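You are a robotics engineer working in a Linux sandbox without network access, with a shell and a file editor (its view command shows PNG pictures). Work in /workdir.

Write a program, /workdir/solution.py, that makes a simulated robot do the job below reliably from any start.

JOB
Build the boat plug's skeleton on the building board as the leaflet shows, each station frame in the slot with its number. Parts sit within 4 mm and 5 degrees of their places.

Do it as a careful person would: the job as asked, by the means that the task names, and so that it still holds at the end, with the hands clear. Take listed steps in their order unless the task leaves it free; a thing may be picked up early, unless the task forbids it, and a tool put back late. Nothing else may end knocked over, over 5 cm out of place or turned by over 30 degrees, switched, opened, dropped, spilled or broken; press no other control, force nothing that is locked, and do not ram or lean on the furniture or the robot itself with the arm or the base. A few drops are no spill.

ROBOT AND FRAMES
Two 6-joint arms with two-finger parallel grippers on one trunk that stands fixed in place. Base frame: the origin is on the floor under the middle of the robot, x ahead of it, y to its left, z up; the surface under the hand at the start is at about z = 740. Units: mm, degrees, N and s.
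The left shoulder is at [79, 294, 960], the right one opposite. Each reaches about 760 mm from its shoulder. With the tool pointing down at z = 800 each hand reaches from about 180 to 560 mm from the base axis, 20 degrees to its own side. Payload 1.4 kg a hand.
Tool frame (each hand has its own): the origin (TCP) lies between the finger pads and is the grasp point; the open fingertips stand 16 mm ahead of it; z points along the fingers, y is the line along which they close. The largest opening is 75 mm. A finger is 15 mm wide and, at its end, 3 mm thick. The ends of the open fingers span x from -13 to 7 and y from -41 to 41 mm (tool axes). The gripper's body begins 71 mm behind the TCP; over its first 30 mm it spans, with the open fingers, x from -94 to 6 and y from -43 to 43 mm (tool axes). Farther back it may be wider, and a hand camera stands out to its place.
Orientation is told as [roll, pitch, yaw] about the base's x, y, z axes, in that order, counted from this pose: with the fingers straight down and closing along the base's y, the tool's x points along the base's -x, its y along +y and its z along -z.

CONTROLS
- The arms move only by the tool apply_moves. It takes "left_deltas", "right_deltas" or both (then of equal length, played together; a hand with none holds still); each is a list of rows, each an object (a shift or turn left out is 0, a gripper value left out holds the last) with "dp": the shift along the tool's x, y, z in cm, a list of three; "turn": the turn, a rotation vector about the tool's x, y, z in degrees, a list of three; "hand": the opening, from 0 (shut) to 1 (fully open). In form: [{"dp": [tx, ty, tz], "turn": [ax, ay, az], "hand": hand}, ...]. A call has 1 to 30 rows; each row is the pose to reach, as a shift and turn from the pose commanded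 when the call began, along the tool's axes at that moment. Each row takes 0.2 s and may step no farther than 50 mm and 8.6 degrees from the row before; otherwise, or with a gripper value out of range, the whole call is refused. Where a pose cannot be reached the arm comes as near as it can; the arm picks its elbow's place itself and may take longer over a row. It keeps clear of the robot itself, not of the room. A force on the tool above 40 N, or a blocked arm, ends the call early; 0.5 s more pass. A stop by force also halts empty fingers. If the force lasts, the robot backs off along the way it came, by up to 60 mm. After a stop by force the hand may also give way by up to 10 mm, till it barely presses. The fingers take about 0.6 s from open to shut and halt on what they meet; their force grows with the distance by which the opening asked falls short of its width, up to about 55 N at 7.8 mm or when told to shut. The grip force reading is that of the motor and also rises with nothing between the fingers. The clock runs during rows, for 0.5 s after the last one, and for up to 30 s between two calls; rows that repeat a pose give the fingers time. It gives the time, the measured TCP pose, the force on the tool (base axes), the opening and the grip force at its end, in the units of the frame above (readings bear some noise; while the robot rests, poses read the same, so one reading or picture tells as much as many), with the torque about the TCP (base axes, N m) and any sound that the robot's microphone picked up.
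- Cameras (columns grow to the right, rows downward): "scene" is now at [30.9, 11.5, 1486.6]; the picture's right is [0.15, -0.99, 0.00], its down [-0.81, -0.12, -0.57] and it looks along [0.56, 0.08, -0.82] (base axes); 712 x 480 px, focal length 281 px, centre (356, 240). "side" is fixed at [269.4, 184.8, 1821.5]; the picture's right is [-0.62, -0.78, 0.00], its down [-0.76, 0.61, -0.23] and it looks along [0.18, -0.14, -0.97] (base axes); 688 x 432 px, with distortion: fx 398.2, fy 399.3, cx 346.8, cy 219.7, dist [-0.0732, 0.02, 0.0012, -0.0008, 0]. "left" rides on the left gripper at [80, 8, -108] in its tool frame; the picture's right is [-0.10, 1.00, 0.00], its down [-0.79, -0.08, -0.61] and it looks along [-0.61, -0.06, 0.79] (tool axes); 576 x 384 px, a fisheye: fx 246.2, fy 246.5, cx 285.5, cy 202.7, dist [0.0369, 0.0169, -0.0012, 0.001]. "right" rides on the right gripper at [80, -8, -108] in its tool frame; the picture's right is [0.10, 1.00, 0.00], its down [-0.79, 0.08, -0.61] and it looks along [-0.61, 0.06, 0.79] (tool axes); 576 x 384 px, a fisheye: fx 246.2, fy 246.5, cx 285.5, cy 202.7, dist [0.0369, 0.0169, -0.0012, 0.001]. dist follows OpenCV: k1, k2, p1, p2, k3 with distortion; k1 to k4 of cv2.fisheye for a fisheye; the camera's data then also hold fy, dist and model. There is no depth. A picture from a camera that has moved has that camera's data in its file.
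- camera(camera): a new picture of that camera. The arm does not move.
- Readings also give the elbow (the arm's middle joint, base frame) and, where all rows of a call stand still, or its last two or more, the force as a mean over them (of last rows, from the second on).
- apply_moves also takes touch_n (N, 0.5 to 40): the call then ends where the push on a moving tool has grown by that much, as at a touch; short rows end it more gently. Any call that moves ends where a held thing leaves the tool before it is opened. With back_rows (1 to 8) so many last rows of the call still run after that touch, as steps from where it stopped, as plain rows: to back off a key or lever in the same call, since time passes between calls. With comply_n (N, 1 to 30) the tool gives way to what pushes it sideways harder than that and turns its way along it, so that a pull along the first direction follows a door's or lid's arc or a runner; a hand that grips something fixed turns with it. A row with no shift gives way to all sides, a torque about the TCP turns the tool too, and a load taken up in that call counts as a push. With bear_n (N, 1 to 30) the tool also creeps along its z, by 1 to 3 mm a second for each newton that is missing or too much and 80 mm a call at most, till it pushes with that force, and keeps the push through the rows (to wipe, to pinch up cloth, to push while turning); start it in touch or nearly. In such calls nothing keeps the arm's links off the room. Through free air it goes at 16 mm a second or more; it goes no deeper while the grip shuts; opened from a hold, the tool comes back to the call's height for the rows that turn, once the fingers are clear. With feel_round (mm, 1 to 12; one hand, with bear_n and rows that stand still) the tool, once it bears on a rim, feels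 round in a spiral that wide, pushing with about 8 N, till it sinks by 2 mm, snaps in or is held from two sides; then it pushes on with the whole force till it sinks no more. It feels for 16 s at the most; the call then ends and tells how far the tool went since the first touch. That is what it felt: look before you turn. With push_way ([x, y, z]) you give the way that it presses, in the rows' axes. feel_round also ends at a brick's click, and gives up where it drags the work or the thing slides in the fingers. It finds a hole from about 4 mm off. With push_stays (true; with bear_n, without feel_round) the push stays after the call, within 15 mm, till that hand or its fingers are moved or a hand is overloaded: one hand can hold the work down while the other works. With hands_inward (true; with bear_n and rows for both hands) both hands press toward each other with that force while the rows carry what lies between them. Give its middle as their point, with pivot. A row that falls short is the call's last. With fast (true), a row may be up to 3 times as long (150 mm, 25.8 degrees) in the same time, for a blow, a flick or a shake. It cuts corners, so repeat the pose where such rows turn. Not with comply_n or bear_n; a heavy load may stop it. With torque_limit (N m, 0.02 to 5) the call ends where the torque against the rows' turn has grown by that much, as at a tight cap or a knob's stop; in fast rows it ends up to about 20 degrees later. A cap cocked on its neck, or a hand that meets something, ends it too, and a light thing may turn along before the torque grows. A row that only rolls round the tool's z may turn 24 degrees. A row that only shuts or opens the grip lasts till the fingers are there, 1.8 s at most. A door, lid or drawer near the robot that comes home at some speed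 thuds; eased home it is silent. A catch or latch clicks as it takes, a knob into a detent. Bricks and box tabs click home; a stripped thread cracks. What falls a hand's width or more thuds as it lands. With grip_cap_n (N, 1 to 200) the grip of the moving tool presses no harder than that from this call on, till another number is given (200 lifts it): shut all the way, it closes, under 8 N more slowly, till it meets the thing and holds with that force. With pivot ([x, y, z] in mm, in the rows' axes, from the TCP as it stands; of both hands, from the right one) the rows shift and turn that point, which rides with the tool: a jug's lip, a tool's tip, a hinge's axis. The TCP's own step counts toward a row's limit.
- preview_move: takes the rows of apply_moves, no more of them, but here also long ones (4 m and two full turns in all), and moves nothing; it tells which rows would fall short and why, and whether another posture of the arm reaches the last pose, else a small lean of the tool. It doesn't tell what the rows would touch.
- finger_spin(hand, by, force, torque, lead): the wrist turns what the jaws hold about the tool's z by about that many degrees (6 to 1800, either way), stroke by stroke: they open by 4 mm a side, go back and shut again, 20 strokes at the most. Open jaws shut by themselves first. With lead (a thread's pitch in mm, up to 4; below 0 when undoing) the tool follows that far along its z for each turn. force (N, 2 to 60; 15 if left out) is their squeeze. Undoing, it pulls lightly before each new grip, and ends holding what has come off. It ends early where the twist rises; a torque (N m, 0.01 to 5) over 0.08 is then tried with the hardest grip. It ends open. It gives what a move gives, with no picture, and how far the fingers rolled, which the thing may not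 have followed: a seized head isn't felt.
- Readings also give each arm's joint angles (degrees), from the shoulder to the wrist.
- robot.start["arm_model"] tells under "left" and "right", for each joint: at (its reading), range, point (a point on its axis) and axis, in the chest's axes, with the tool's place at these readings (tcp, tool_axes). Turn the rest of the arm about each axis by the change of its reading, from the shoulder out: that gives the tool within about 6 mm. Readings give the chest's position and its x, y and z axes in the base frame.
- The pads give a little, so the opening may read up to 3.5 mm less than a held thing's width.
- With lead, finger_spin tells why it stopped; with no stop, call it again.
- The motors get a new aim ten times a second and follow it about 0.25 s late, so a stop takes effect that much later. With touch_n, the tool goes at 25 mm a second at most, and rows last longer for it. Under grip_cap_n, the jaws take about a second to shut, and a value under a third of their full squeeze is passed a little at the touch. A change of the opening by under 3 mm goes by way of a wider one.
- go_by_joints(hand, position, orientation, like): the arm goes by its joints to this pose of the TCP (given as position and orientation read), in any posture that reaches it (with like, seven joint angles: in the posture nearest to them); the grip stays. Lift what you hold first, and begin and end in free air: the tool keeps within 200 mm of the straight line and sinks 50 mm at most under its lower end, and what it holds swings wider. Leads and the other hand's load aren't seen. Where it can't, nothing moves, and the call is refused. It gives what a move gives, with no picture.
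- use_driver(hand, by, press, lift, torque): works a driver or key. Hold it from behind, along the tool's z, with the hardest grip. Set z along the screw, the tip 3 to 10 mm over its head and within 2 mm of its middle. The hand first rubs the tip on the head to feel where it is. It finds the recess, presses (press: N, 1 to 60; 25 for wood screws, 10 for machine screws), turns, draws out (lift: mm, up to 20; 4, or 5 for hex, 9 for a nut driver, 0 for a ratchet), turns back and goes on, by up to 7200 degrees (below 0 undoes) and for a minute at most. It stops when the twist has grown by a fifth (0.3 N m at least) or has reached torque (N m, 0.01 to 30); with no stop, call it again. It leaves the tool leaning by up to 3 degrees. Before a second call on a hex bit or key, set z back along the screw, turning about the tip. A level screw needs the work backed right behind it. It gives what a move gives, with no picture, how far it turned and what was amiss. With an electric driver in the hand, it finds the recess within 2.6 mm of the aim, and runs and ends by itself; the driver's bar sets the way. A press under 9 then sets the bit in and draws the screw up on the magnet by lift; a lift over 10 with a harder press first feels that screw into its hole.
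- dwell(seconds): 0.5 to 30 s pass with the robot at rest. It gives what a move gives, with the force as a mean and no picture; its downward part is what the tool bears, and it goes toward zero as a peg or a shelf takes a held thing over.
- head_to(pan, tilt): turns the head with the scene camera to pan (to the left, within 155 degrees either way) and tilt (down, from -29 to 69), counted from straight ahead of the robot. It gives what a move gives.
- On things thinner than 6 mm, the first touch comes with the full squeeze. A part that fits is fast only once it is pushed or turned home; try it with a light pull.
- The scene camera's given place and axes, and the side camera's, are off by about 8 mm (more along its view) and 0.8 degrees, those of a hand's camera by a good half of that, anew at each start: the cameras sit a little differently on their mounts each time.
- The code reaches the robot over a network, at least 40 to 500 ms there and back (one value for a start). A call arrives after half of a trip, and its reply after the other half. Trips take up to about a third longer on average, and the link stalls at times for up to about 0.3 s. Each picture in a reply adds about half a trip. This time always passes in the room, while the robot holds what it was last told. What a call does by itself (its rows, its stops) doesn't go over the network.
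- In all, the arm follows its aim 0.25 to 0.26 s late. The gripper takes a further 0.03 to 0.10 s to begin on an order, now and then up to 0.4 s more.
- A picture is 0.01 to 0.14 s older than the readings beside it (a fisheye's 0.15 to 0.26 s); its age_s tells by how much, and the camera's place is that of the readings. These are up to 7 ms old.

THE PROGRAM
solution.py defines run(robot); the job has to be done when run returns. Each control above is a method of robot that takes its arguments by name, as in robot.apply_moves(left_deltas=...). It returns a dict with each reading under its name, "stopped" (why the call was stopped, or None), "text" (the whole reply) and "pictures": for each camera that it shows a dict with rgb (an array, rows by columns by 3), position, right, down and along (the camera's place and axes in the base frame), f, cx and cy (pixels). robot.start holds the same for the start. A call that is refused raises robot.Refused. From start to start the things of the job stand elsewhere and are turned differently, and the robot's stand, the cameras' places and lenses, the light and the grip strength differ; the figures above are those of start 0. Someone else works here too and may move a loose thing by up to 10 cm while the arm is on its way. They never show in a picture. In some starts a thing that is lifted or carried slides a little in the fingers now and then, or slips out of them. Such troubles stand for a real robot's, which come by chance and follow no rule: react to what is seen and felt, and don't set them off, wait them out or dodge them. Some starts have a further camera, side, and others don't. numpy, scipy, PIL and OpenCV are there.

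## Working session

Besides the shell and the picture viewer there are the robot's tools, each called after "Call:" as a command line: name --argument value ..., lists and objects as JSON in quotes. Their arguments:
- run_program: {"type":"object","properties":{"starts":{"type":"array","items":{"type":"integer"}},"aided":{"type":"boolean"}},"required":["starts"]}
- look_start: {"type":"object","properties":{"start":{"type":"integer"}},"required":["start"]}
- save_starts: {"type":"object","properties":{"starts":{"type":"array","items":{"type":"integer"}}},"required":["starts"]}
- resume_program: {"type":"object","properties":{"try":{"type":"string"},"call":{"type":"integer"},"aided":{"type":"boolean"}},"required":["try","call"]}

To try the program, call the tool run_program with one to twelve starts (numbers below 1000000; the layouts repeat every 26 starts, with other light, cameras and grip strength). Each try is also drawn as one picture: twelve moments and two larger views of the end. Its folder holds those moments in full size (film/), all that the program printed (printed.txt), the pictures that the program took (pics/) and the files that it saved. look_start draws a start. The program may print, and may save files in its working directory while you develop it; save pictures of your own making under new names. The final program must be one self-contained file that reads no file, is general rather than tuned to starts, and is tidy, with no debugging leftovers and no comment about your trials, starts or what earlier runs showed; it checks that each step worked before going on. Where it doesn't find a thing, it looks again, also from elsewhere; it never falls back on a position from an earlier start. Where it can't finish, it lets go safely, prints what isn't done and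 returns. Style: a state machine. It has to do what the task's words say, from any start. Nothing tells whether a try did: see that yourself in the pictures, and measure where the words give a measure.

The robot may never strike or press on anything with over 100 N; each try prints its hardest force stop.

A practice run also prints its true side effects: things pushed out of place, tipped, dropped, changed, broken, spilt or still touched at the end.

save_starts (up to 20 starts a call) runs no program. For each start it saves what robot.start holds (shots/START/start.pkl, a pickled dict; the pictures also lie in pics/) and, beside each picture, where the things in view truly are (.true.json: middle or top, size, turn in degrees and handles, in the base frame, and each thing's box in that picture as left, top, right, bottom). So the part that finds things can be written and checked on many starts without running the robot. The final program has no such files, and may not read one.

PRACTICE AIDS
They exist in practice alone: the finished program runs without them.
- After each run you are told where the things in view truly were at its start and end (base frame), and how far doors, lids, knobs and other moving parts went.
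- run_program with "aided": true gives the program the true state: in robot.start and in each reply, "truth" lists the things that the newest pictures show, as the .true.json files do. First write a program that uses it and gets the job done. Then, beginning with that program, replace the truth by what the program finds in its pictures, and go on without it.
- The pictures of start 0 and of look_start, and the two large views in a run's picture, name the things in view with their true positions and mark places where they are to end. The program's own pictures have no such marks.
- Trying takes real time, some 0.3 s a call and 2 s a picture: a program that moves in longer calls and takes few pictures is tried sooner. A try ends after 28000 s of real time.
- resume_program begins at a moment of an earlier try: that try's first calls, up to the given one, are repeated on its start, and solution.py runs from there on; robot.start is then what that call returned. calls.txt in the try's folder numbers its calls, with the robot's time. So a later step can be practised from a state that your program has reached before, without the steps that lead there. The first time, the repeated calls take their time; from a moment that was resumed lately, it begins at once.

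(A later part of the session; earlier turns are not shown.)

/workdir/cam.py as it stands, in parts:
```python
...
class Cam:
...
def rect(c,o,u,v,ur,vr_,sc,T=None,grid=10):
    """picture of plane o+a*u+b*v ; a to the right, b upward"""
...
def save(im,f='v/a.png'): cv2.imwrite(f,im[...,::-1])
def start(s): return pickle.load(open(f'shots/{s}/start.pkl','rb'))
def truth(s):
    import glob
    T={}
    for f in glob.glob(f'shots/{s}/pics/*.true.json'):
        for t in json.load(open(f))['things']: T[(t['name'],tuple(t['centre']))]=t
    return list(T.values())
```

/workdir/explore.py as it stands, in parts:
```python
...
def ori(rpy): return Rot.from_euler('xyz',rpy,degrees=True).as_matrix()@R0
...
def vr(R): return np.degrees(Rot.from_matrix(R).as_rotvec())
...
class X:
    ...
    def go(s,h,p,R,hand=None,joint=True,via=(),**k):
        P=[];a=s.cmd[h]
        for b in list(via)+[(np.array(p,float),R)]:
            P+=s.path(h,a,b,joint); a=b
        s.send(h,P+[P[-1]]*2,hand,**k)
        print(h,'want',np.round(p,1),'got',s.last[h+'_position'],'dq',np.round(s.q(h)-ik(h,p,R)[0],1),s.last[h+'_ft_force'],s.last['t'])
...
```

View /workdir/v/a.png

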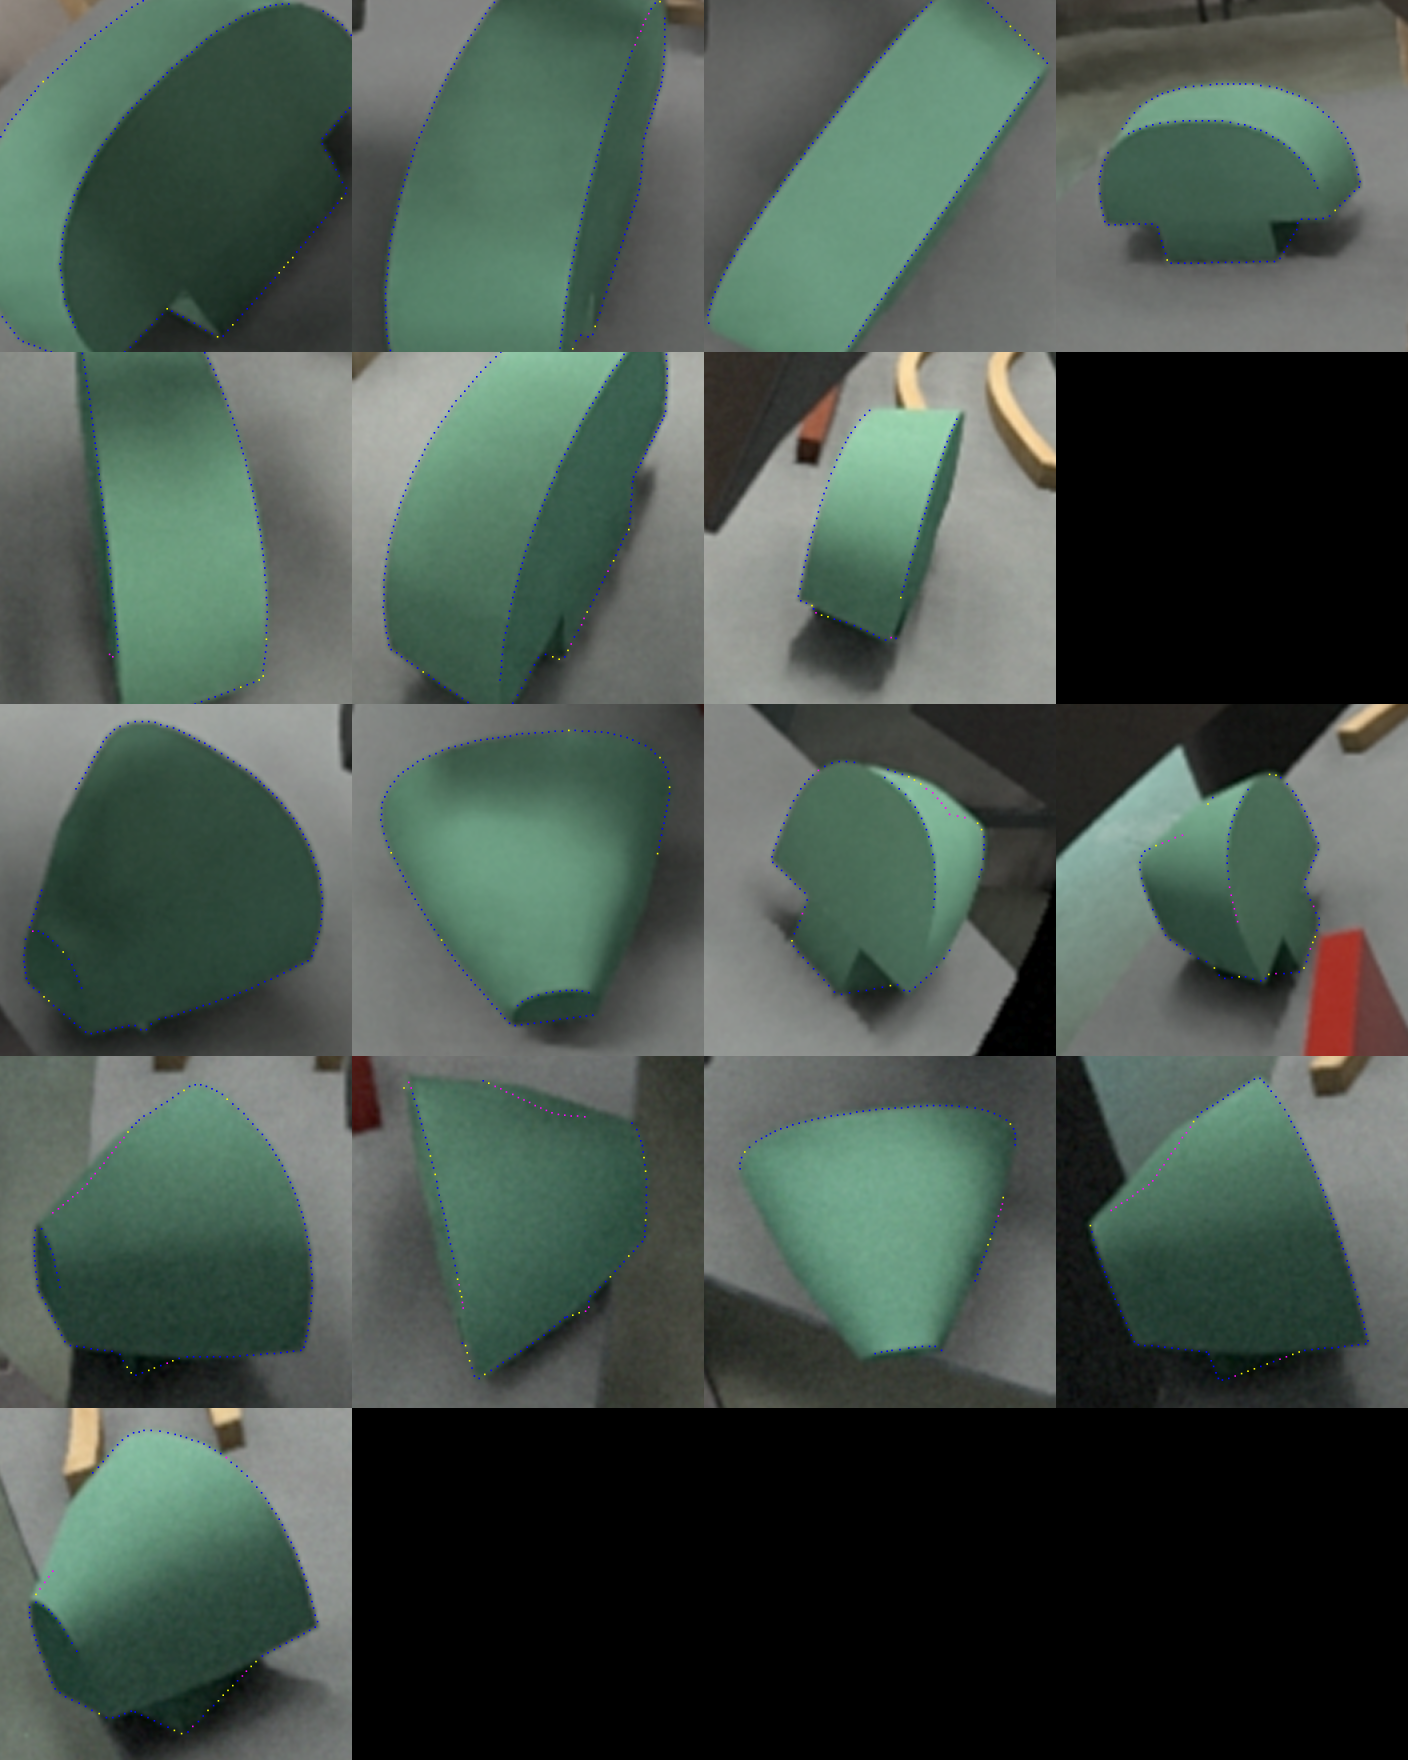

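View /workdir/v/b.png

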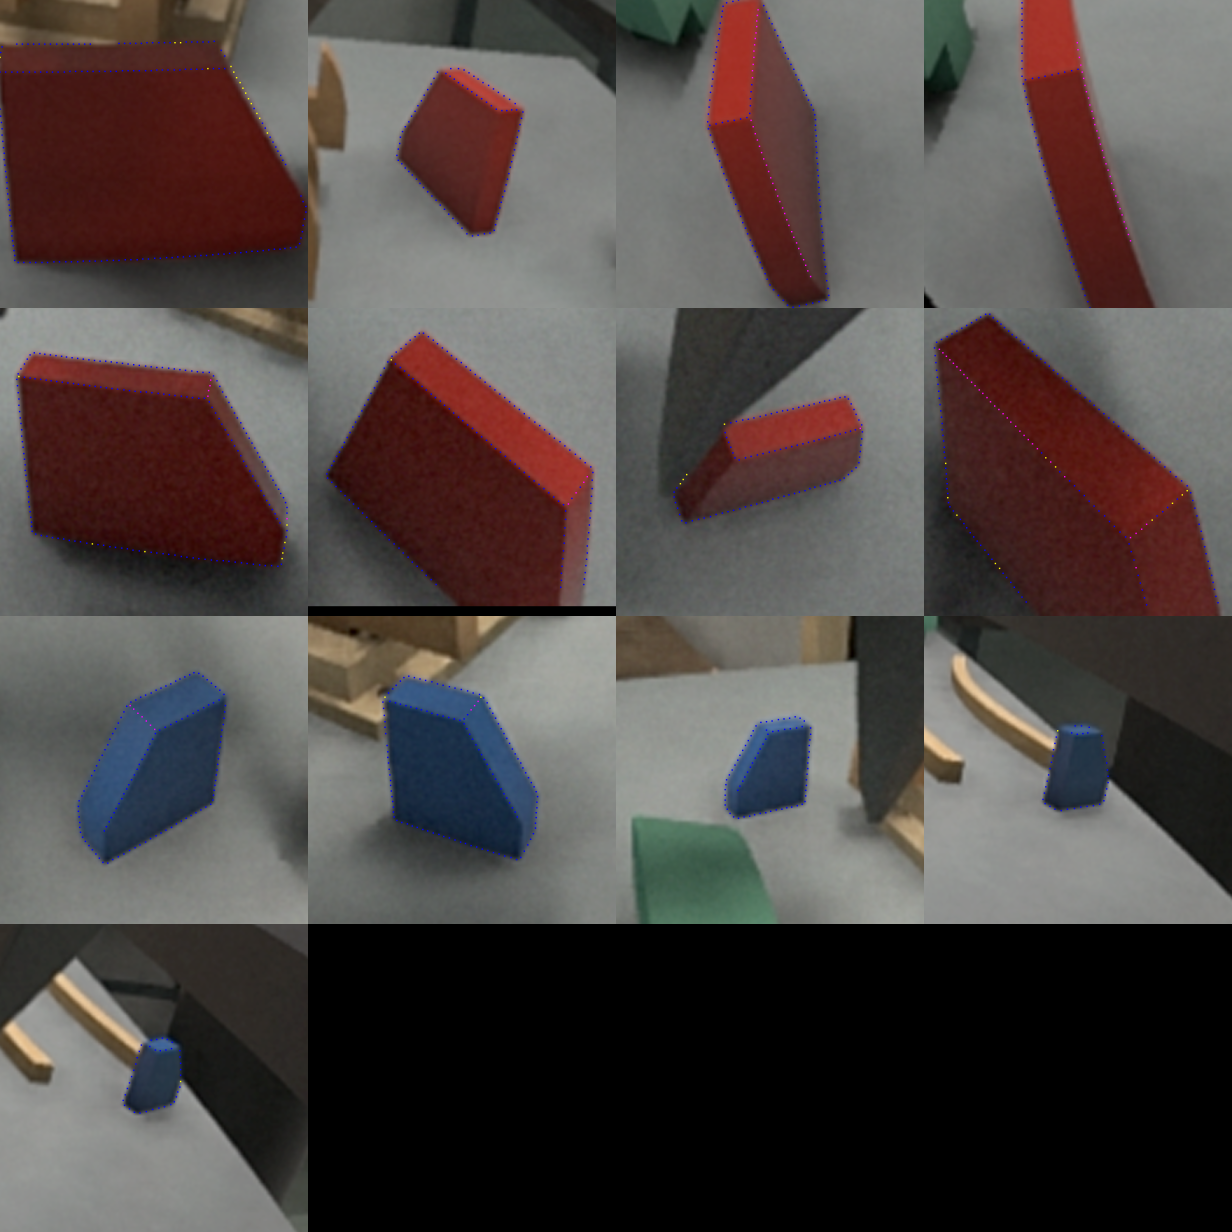

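```bash
cd /workdir && sed -i 's/W1=28,H1=58,W2=19,H2=46,W3=9,H3=32/W1=30,H1=63.5,W2=21,H2=57.5,W3=10,H3=49/' m3.py && for n in bow batten stringer; do python m3.py $n; done
```

```text
[(np.float64(0.8467647371943793), 90), (np.float64(0.15660167781088757), -90)]
[(np.float64(0.8828176089717423), 90), (np.float64(0.11676763690691012), -90)]
q [0.94 0.91 0.9  0.79 0.88 0.75 0.88 0.88 0.85]
W0=36.91(0.08) H0=66.52(0.19) W1=30.06(0.11) H1=63.71(0.24) W2=21.06(0.12) H2=57.94(0.25) W3=9.87(0.10) H3=48.91(0.25) zs=18.43(0.20) yn=-33.31(0.08) n=2.50(0.02) tw=13.22(0.18) ty0=-17.16(0.17) ty1=16.88(0.25) X0=-261.19(0.26) Y0=-296.17(0.24) A0=-63.99(0.12) Z0=1.24(0.32) X3=-222.19(0.26) Y3=-336.43(0.20) A3=-78.69(0.10) Z3=1.00(0.31)
{'X0': np.float64(-0.2), 'Y0': np.float64(0.8), 'A0': np.float64(0.0), 'Z0': np.float64(1.2), 'X3': np.float64(-0.2), 'Y3': np.float64(0.6), 'A3': np.float64(0.3), 'Z3': np.float64(1.0)}
[(np.float64(0.8595545549288066), 90), (np.float64(0.6177310277511188), -90)]
[(np.float64(0.8693805480825898), 90), (np.float64(0.6833347849179678), -90)]
q [0.94 0.91 0.92 0.93 0.91 0.9  0.91 0.94 0.93 0.92]
w=12.06(0.03) pr=2.57(0.05) p0=-23.33(0.26) p1=16.34(0.26) p2=135.93(0.27) p3=153.70(0.29) pt0=39.58(0.12) pt1=25.61(0.16) y0=-165.30(0.28) y1=-134.92(0.99) y2=-80.70(0.99) y3=-47.40(0.68) y4=0.05(1.00) y5=42.01(0.53) y6=81.39(0.98) y7=122.83(0.61) y8=167.77(0.27) h0=13.83(0.11) h1=17.42(0.14) h2=24.00(0.14) h3=27.91(0.08) h4=27.87(0.07) h5=27.85(0.08) h6=20.66(0.20) h7=13.45(0.10) h8=13.73(0.11) X0=-113.23(0.13) Y0=30.00(0.26) A0=183.19(0.02) Z0=0.62(0.17) X3=-107.26(0.15) Y3=-52.61(0.26) A3=-0.80(0.03) Z3=0.58(0.23)
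{'X0': np.float64(-0.2), 'Y0': np.float64(1.0), 'A0': np.float64(0.2), 'Z0': np.float64(0.6), 'X3': np.float64(-0.3), 'Y3': np.float64(-0.6), 'A3': np.float64(0.2), 'Z3': np.float64(0.6)}
[(np.float64(0.9612064588369931), 90), (np.float64(0.05500018424579165), -90)]
[(0, 90), (0, -90)]
q [0.97 0.98 0.98 0.97 0.98 0.97 0.96 0.95]
L=165.72(0.19) k=9.43(0.04) k4=0.01(0.15) w=12.36(0.03) h=13.78(0.05) sq=0.34(0.06) X0=-171.15(0.11) Y0=0.25(0.14) A0=-0.01(0.02) Z0=1.00(0.22) X3=-158.00(0.46) Y3=-3.00(0.46) A3=-2.00(0.46) Z3=0.00(0.46)
{'X0': np.float64(-0.2), 'Y0': np.float64(0.3), 'A0': np.float64(-0.0), 'Z0': np.float64(1.0), 'X3': np.float64(0.0), 'Y3': np.float64(0.0), 'A3': np.float64(0.0), 'Z3': np.float64(0.0)}
```

View /workdir/v/batten.png

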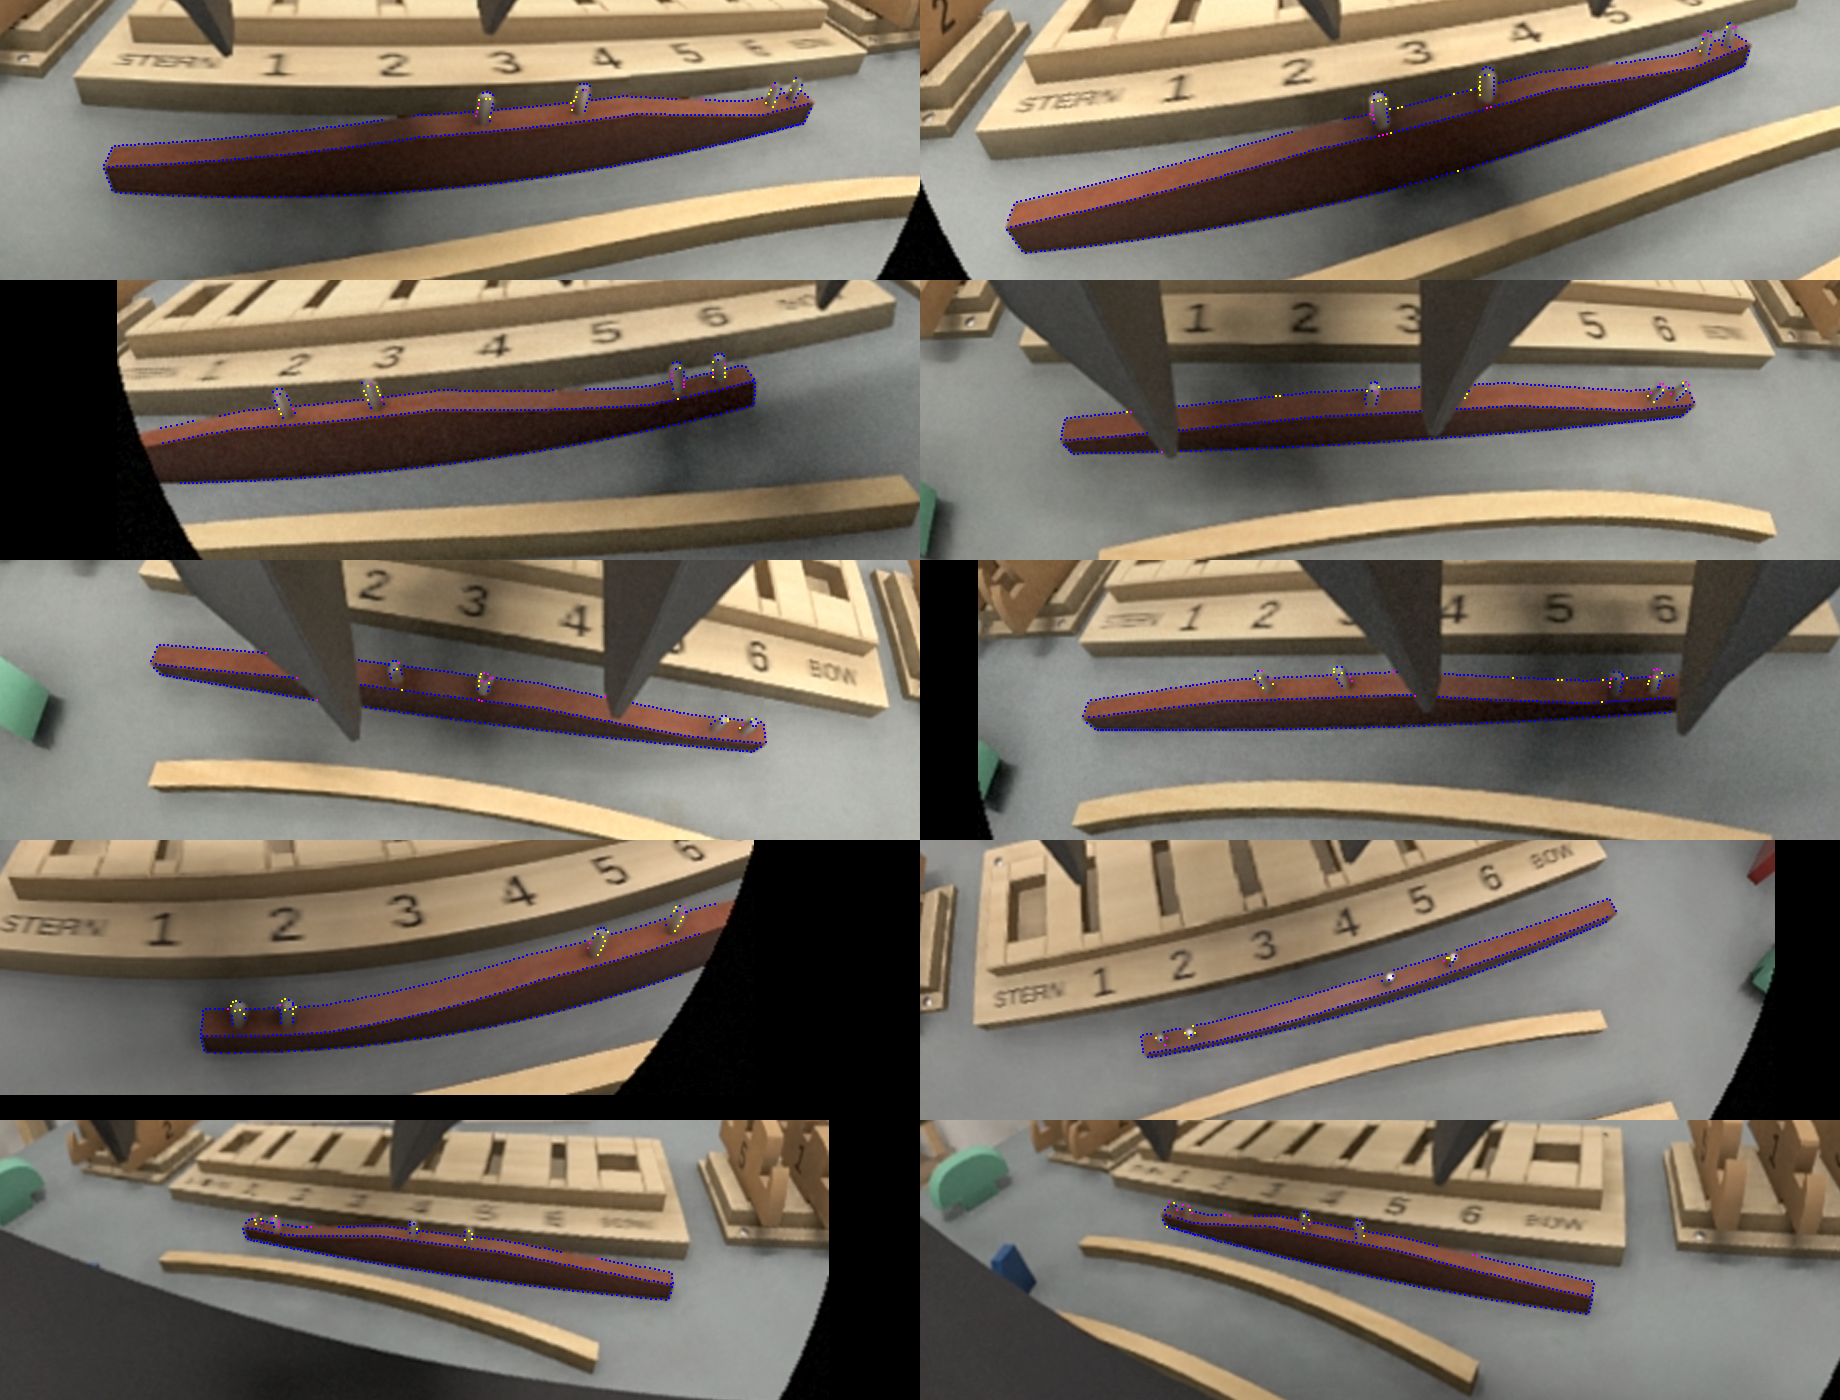

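```bash
cd /workdir
python - <<'EOF'
from cam import *
for s in range(26):
    T=truth(s); f=[t for t in T if 'fifth' in t['name']][0]; X0,off=f['centre'][0],f['centre'][1]+295
    l=[(t['name'],t['centre'][0]-X0,t['centre'][1]-off,t['size'],t['yaw']) for t in T if not any(k in t['name'] for k in('frame','block','string','keel','rudder'))]
    g=lambda k:[(int(t['centre'][0]),int(t['centre'][1]),int(t['yaw'])) for t in T if k in t['name']]
    print(s,X0,off,'S',g('stern'),'B',g('bow'),'R',g('rudder'),'F',g('fin'),'K',g('batten'),g('string'),l)
ims=[]
for s in (3,1):
    c=Cam(start(s)['pictures']['scene'])
    ims.append(rect(c,(0,0,893),(0,-1,0),(1,0,0),(-500,500),(-50,300),1.2,grid=50))
    ims.append(rect(c,(0,0,740),(0,-1,0),(1,0,0),(-750,750),(100,900),.8,grid=50))
save(np.vstack([i[:,:1200] for i in ims]))
EOF
```

```text
0 540.0 0.0 S [(371, 304, 173)] B [(279, -297, -154)] R [(441, 438, -173)] F [(366, -382, -58)] K [(427, 29, 93)] [(369, 0, -90), (305, -2, -91)] []
1 540.0 0.0 S [(322, 215, 75)] B [(312, -419, -26)] R [(762, 334, 30)] F [(417, -362, -56)] K [(424, 22, -91)] [(369, 0, -90), (308, -2, -91)] []
2 490.0 0.0 S [(305, 279, 151)] B [(301, -269, -177)] R [(382, 421, -120)] F [(334, -384, -62)] K [(385, 7, 91)] [(319, 0, -90), (254, 15, -89)] []
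3 440.0 0.0 S [(279, 439, 83)] B [(218, -337, -169)] R [(203, 176, -154)] F [(312, -415, -70)] K [(333, -52, -91)] [(282, -3, -92), (203, -24, -89)] [('leaflet', 217.0, 46.0, [420.0, 193.0, 265.0], -85.0)]
4 490.0 0.0 S [(259, 303, -155)] B [(345, -510, -108)] R [(344, 338, 16)] F [(318, -254, -51)] K [(390, 10, -93)] [(332, 139, -90), (257, 63, -93)] []
5 490.0 0.0 S [(360, 203, -95)] B [(280, -345, -23)] R [(297, 418, 67)] F [(322, -243, -72)] K [(366, -52, -89)] [(319, 0, -90), (263, -21, -89)] [('leaflet', 242.0, 103.0, [420.0, 193.0, 265.0], -91.0)]
6 490.0 50.0 S [(325, 505, 150)] B [(313, -174, -85)] R [(263, 368, -8)] F [(342, -305, -66)] K [(371, 98, 95)] [(319, 50, -90), (256, 98, -90)] []
7 490.0 0.0 S [(584, 214, -7)] B [(359, -248, -36)] R [(348, 316, -160)] F [(342, -348, -84)] K [(380, 17, 93)] [(321, 2, -90), (267, -83, -89)] []
8 490.0 0.0 S [(337, 224, -77)] B [(321, -243, -108)] R [(294, 388, 39)] F [(339, -360, -86)] K [(368, 4, -87)] [(319, 0, -90), (259, -16, -90)] [('leaflet', 252.0, 136.0, [420.0, 193.0, 265.0], -73.0)]
9 540.0 0.0 S [(364, 447, -117)] B [(295, -337, -157)] R [(442, 352, -163)] F [(424, -306, -70)] K [(429, -62, -94)] [(369, 0, -90), (322, 0, -90)] []
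10 540.0 -50.0 S [(435, 436, 102)] B [(382, -298, -104)] R [(284, 285, -95)] F [(351, -414, -75)] K [(423, -26, -94)] [(357, -46, -91), (286, -223, 91)] []
11 490.0 -50.0 S [(303, 314, 38)] B [(293, -326, -98)] R [(368, 197, 107)] F [(364, -331, -82)] K [(378, -7, 86)] [(319, -50, -90), (272, -36, -90)] []
12 540.0 -50.0 S [(397, 316, -19)] B [(390, -530, -68)] R [(421, 188, -6)] F [(346, -403, -99)] K [(434, -32, -93)] [(369, -50, -90), (307, -66, -91)] []
13 490.0 0.0 S [(364, 384, 163)] B [(272, -311, 59)] R [(269, 398, 170)] F [(366, -370, -87)] K [(371, -67, -91)] [(319, 0, -90), (253, 33, -92)] []
14 540.0 -100.0 S [(386, 300, -76)] B [(323, -446, -69)] R [(412, 230, -122)] F [(356, -346, -117)] K [(440, -74, -91)] [(386, -89, -88), (305, -69, -93)] []
15 540.0 -50.0 S [(381, 211, 74)] B [(347, -309, 139)] R [(369, 366, 145)] F [(371, -436, -79)] K [(418, -64, -88)] [(369, -50, -90), (313, -60, -93)] []
16 490.0 0.0 S [(452, 490, 69)] B [(265, -214, -177)] R [(547, 486, -45)] F [(348, -387, -121)] K [(376, 34, -90)] [(332, -28, -91), (270, 51, 91)] [('leaflet', 229.0, 105.0, [420.0, 193.0, 265.0], -84.0)]
17 490.0 0.0 S [(298, 286, 12)] B [(277, -407, -166)] R [(431, 428, 13)] F [(299, -311, -100)] K [(376, 48, -93)] [(319, 0, -90), (266, 6, -92)] []
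18 540.0 0.0 S [(387, 257, -117)] B [(320, -311, -126)] R [(407, 338, 36)] F [(423, -421, -104)] K [(421, -65, -93)] [(369, 0, -90), (306, 11, -94)] []
19 490.0 50.0 S [(353, 541, 71)] B [(320, -203, 5)] R [(294, 388, -18)] F [(364, -365, -116)] K [(374, 90, -94)] [(319, 50, -90), (260, 49, -94)] []
20 490.0 50.0 S [(315, 367, 113)] B [(346, -168, 82)] R [(578, 537, -115)] F [(285, -263, -122)] K [(378, 82, -94)] [(319, 50, -90), (254, 74, -90)] []
21 540.0 0.0 S [(396, 257, 32)] B [(351, -235, -31)] R [(450, 457, 121)] F [(418, -380, -108)] K [(433, -6, -89)] [(384, -1, -91), (320, -8, -91)] []
22 540.0 0.0 S [(376, 464, 82)] B [(347, -255, -91)] R [(351, 344, -66)] F [(432, -370, -90)] K [(424, -63, -93)] [(369, 0, -90), (311, 84, -92)] []
23 540.0 -50.0 S [(315, 289, 171)] B [(328, -482, 6)] R [(329, 196, 54)] F [(426, -384, -80)] K [(427, -49, -92)] [(376, -45, -89), (301, -49, -89)] []
24 490.0 0.0 S [(327, 295, 165)] B [(272, -397, -177)] R [(315, 204, 11)] F [(331, -398, -75)] K [(375, -273, 90)] [(327, 7, -92), (266, -39, -89)] [('leaflet', 235.0, -104.0, [420.0, 193.0, 265.0], -100.0)]
25 540.0 -50.0 S [(340, 245, 35)] B [(393, -271, -117)] R [(520, 409, -113)] F [(349, -441, -103)] K [(429, 10, -91)] [(376, -20, -89), (312, -22, -92)] []
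```

View /workdir/v/a.png

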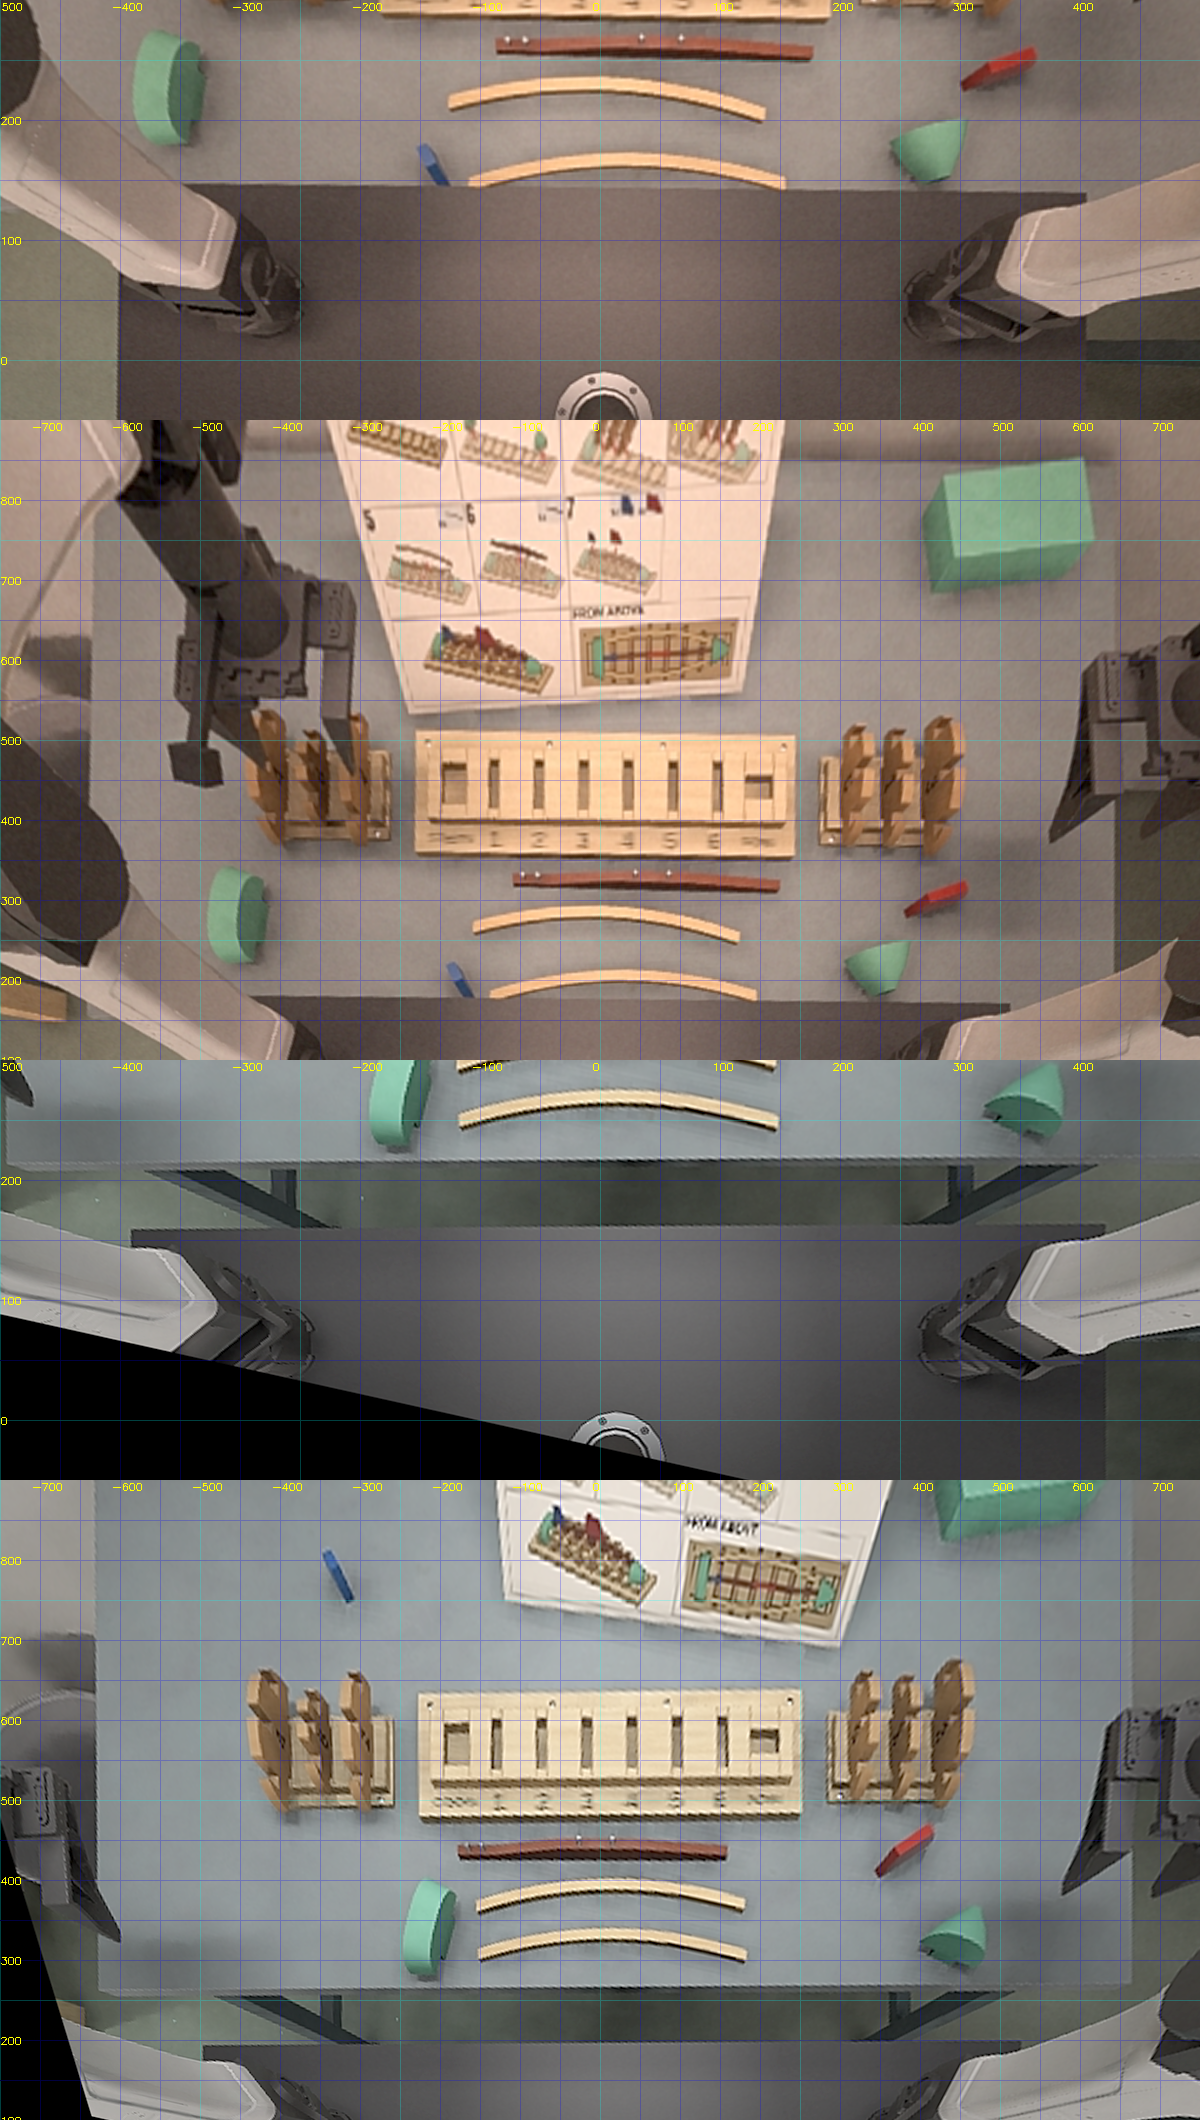

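```bash
cd /workdir && cat explore.py > solution.py && cat >> solution.py <<'EOF'
def run(robot):
    x=X(robot); h='left'; out=[]
    x.go('right',[300,-400,980],ori([0,0,0]))
    x.go(h,[330,200,940],ori([0,0,0]))
    p0,Ra=x.cmd[h]
    first=True
    for y in (0,170,330,480):
      for z in (752,790,860,930):
        for rpy in ([0,0,0],[0,0,-90],[0,-20,0],[0,20,0],[0,0,-45],[20,0,-90],[0,-25,-90]):
            R=ori(rpy); xs=np.linspace(330,127,30)
            rows=[dict(dp=list(Ra.T@(np.array([a,y,z])-p0)/10),turn=list(vr(Ra.T@R))) for a in xs]
            try: r=robot.preview_move(left_deltas=rows)
            except robot.Refused as e: print('ref',e); continue
            out.append((y,z,rpy,r['text']))
            if first: print(r['text']); first=False
    pickle.dump(out,open('probe.pkl','wb'))
EOF
```

```text
(no output)
```

Call:
run_program --starts '[3]'

```text
start 3: the program ran to its end; ended at 13 s after 114 calls; force stops 0; side effects: none; picture: runs/009_start3/film.png
truly, at the start (base frame, mm): first station frame middle [440.0, -345.0, 782.0], turned -90.0 degrees; second station frame middle [440.0, 295.0, 786.0], turned -90.0 degrees; third station frame middle [440.0, -395.0, 789.0], turned -90.0 degrees; fourth station frame middle [440.0, 395.0, 789.0], turned -90.0 degrees; fifth station frame middle [440.0, -295.0, 788.0], turned -90.0 degrees; sixth station frame middle [440.0, 345.0, 784.0], turned -90.0 degrees; stern block middle [279.0, 439.0, 773.0], turned 83.0 degrees; bow block middle [218.0, -337.0, 773.0], turned -169.0 degrees; curved stringer middle [282.0, -3.0, 747.0], turned -92.0 degrees; curved stringer middle [203.0, -24.0, 747.0], turned -89.0 degrees; keel fin middle [312.0, -415.0, 767.0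], turned -70.0 degrees; rudder middle [203.0, 176.0, 761.0], turned -154.0 degrees; keel batten middle [333.0, -52.0, 760.0], turned -91.0 degrees; leaflet middle [657.0, 46.0, 873.0], turned -85.0 degrees
truly, at the end (base frame, mm): first station frame middle [440.0, -345.0, 782.0], turned -90.0 degrees; second station frame middle [440.0, 295.0, 786.0], turned -90.0 degrees; third station frame middle [440.0, -395.0, 789.0], turned -90.0 degrees; fourth station frame middle [440.0, 395.0, 789.0], turned -90.0 degrees; fifth station frame middle [440.0, -295.0, 788.0], turned -90.0 degrees; sixth station frame middle [440.0, 345.0, 784.0], turned -90.0 degrees; stern block middle [279.0, 439.0, 773.0], turned 83.0 degrees; bow block middle [218.0, -337.0, 773.0], turned -169.0 degrees; curved stringer middle [282.0, -3.0, 747.0], turned -92.0 degrees; curved stringer middle [203.0, -24.0, 747.0], turned -89.0 degrees; keel fin middle [312.0, -415.0, 767.0], turned -70.0 degrees; rudder middle [203.0, 176.0, 761.0], turned -154.0 degrees; keel batten middle [333.0, -52.0, 760.0], turned -91.0 degrees; leaflet middle [657.0, 46.0, 873.0], turned -85.0 degrees
right want [ 300 -400  980] got [299.4, -401.8, 981.7] dq [-0.2  0.1 -0.6  0.5  0.1 -0.7] [-0.8, -0.3, 0.7] 1.2
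left want [330 200 940] got [329.2, 204.4, 937.9] dq [-0.5 -0.1  0.7 -0.4  0.2 -1.1] [1.5, -0.4, 0.3] 2.6
left hand would fall short: row 13, 14, 15, 16, 17, 18, 19, 20, 21, 22, 23, 24, 25, 26, 27, 28, 29, 30 (row 13: the arm would meet the robot's body; short by 7.0 mm and 0.0 degrees; no clear posture reaches the last pose from here)
```

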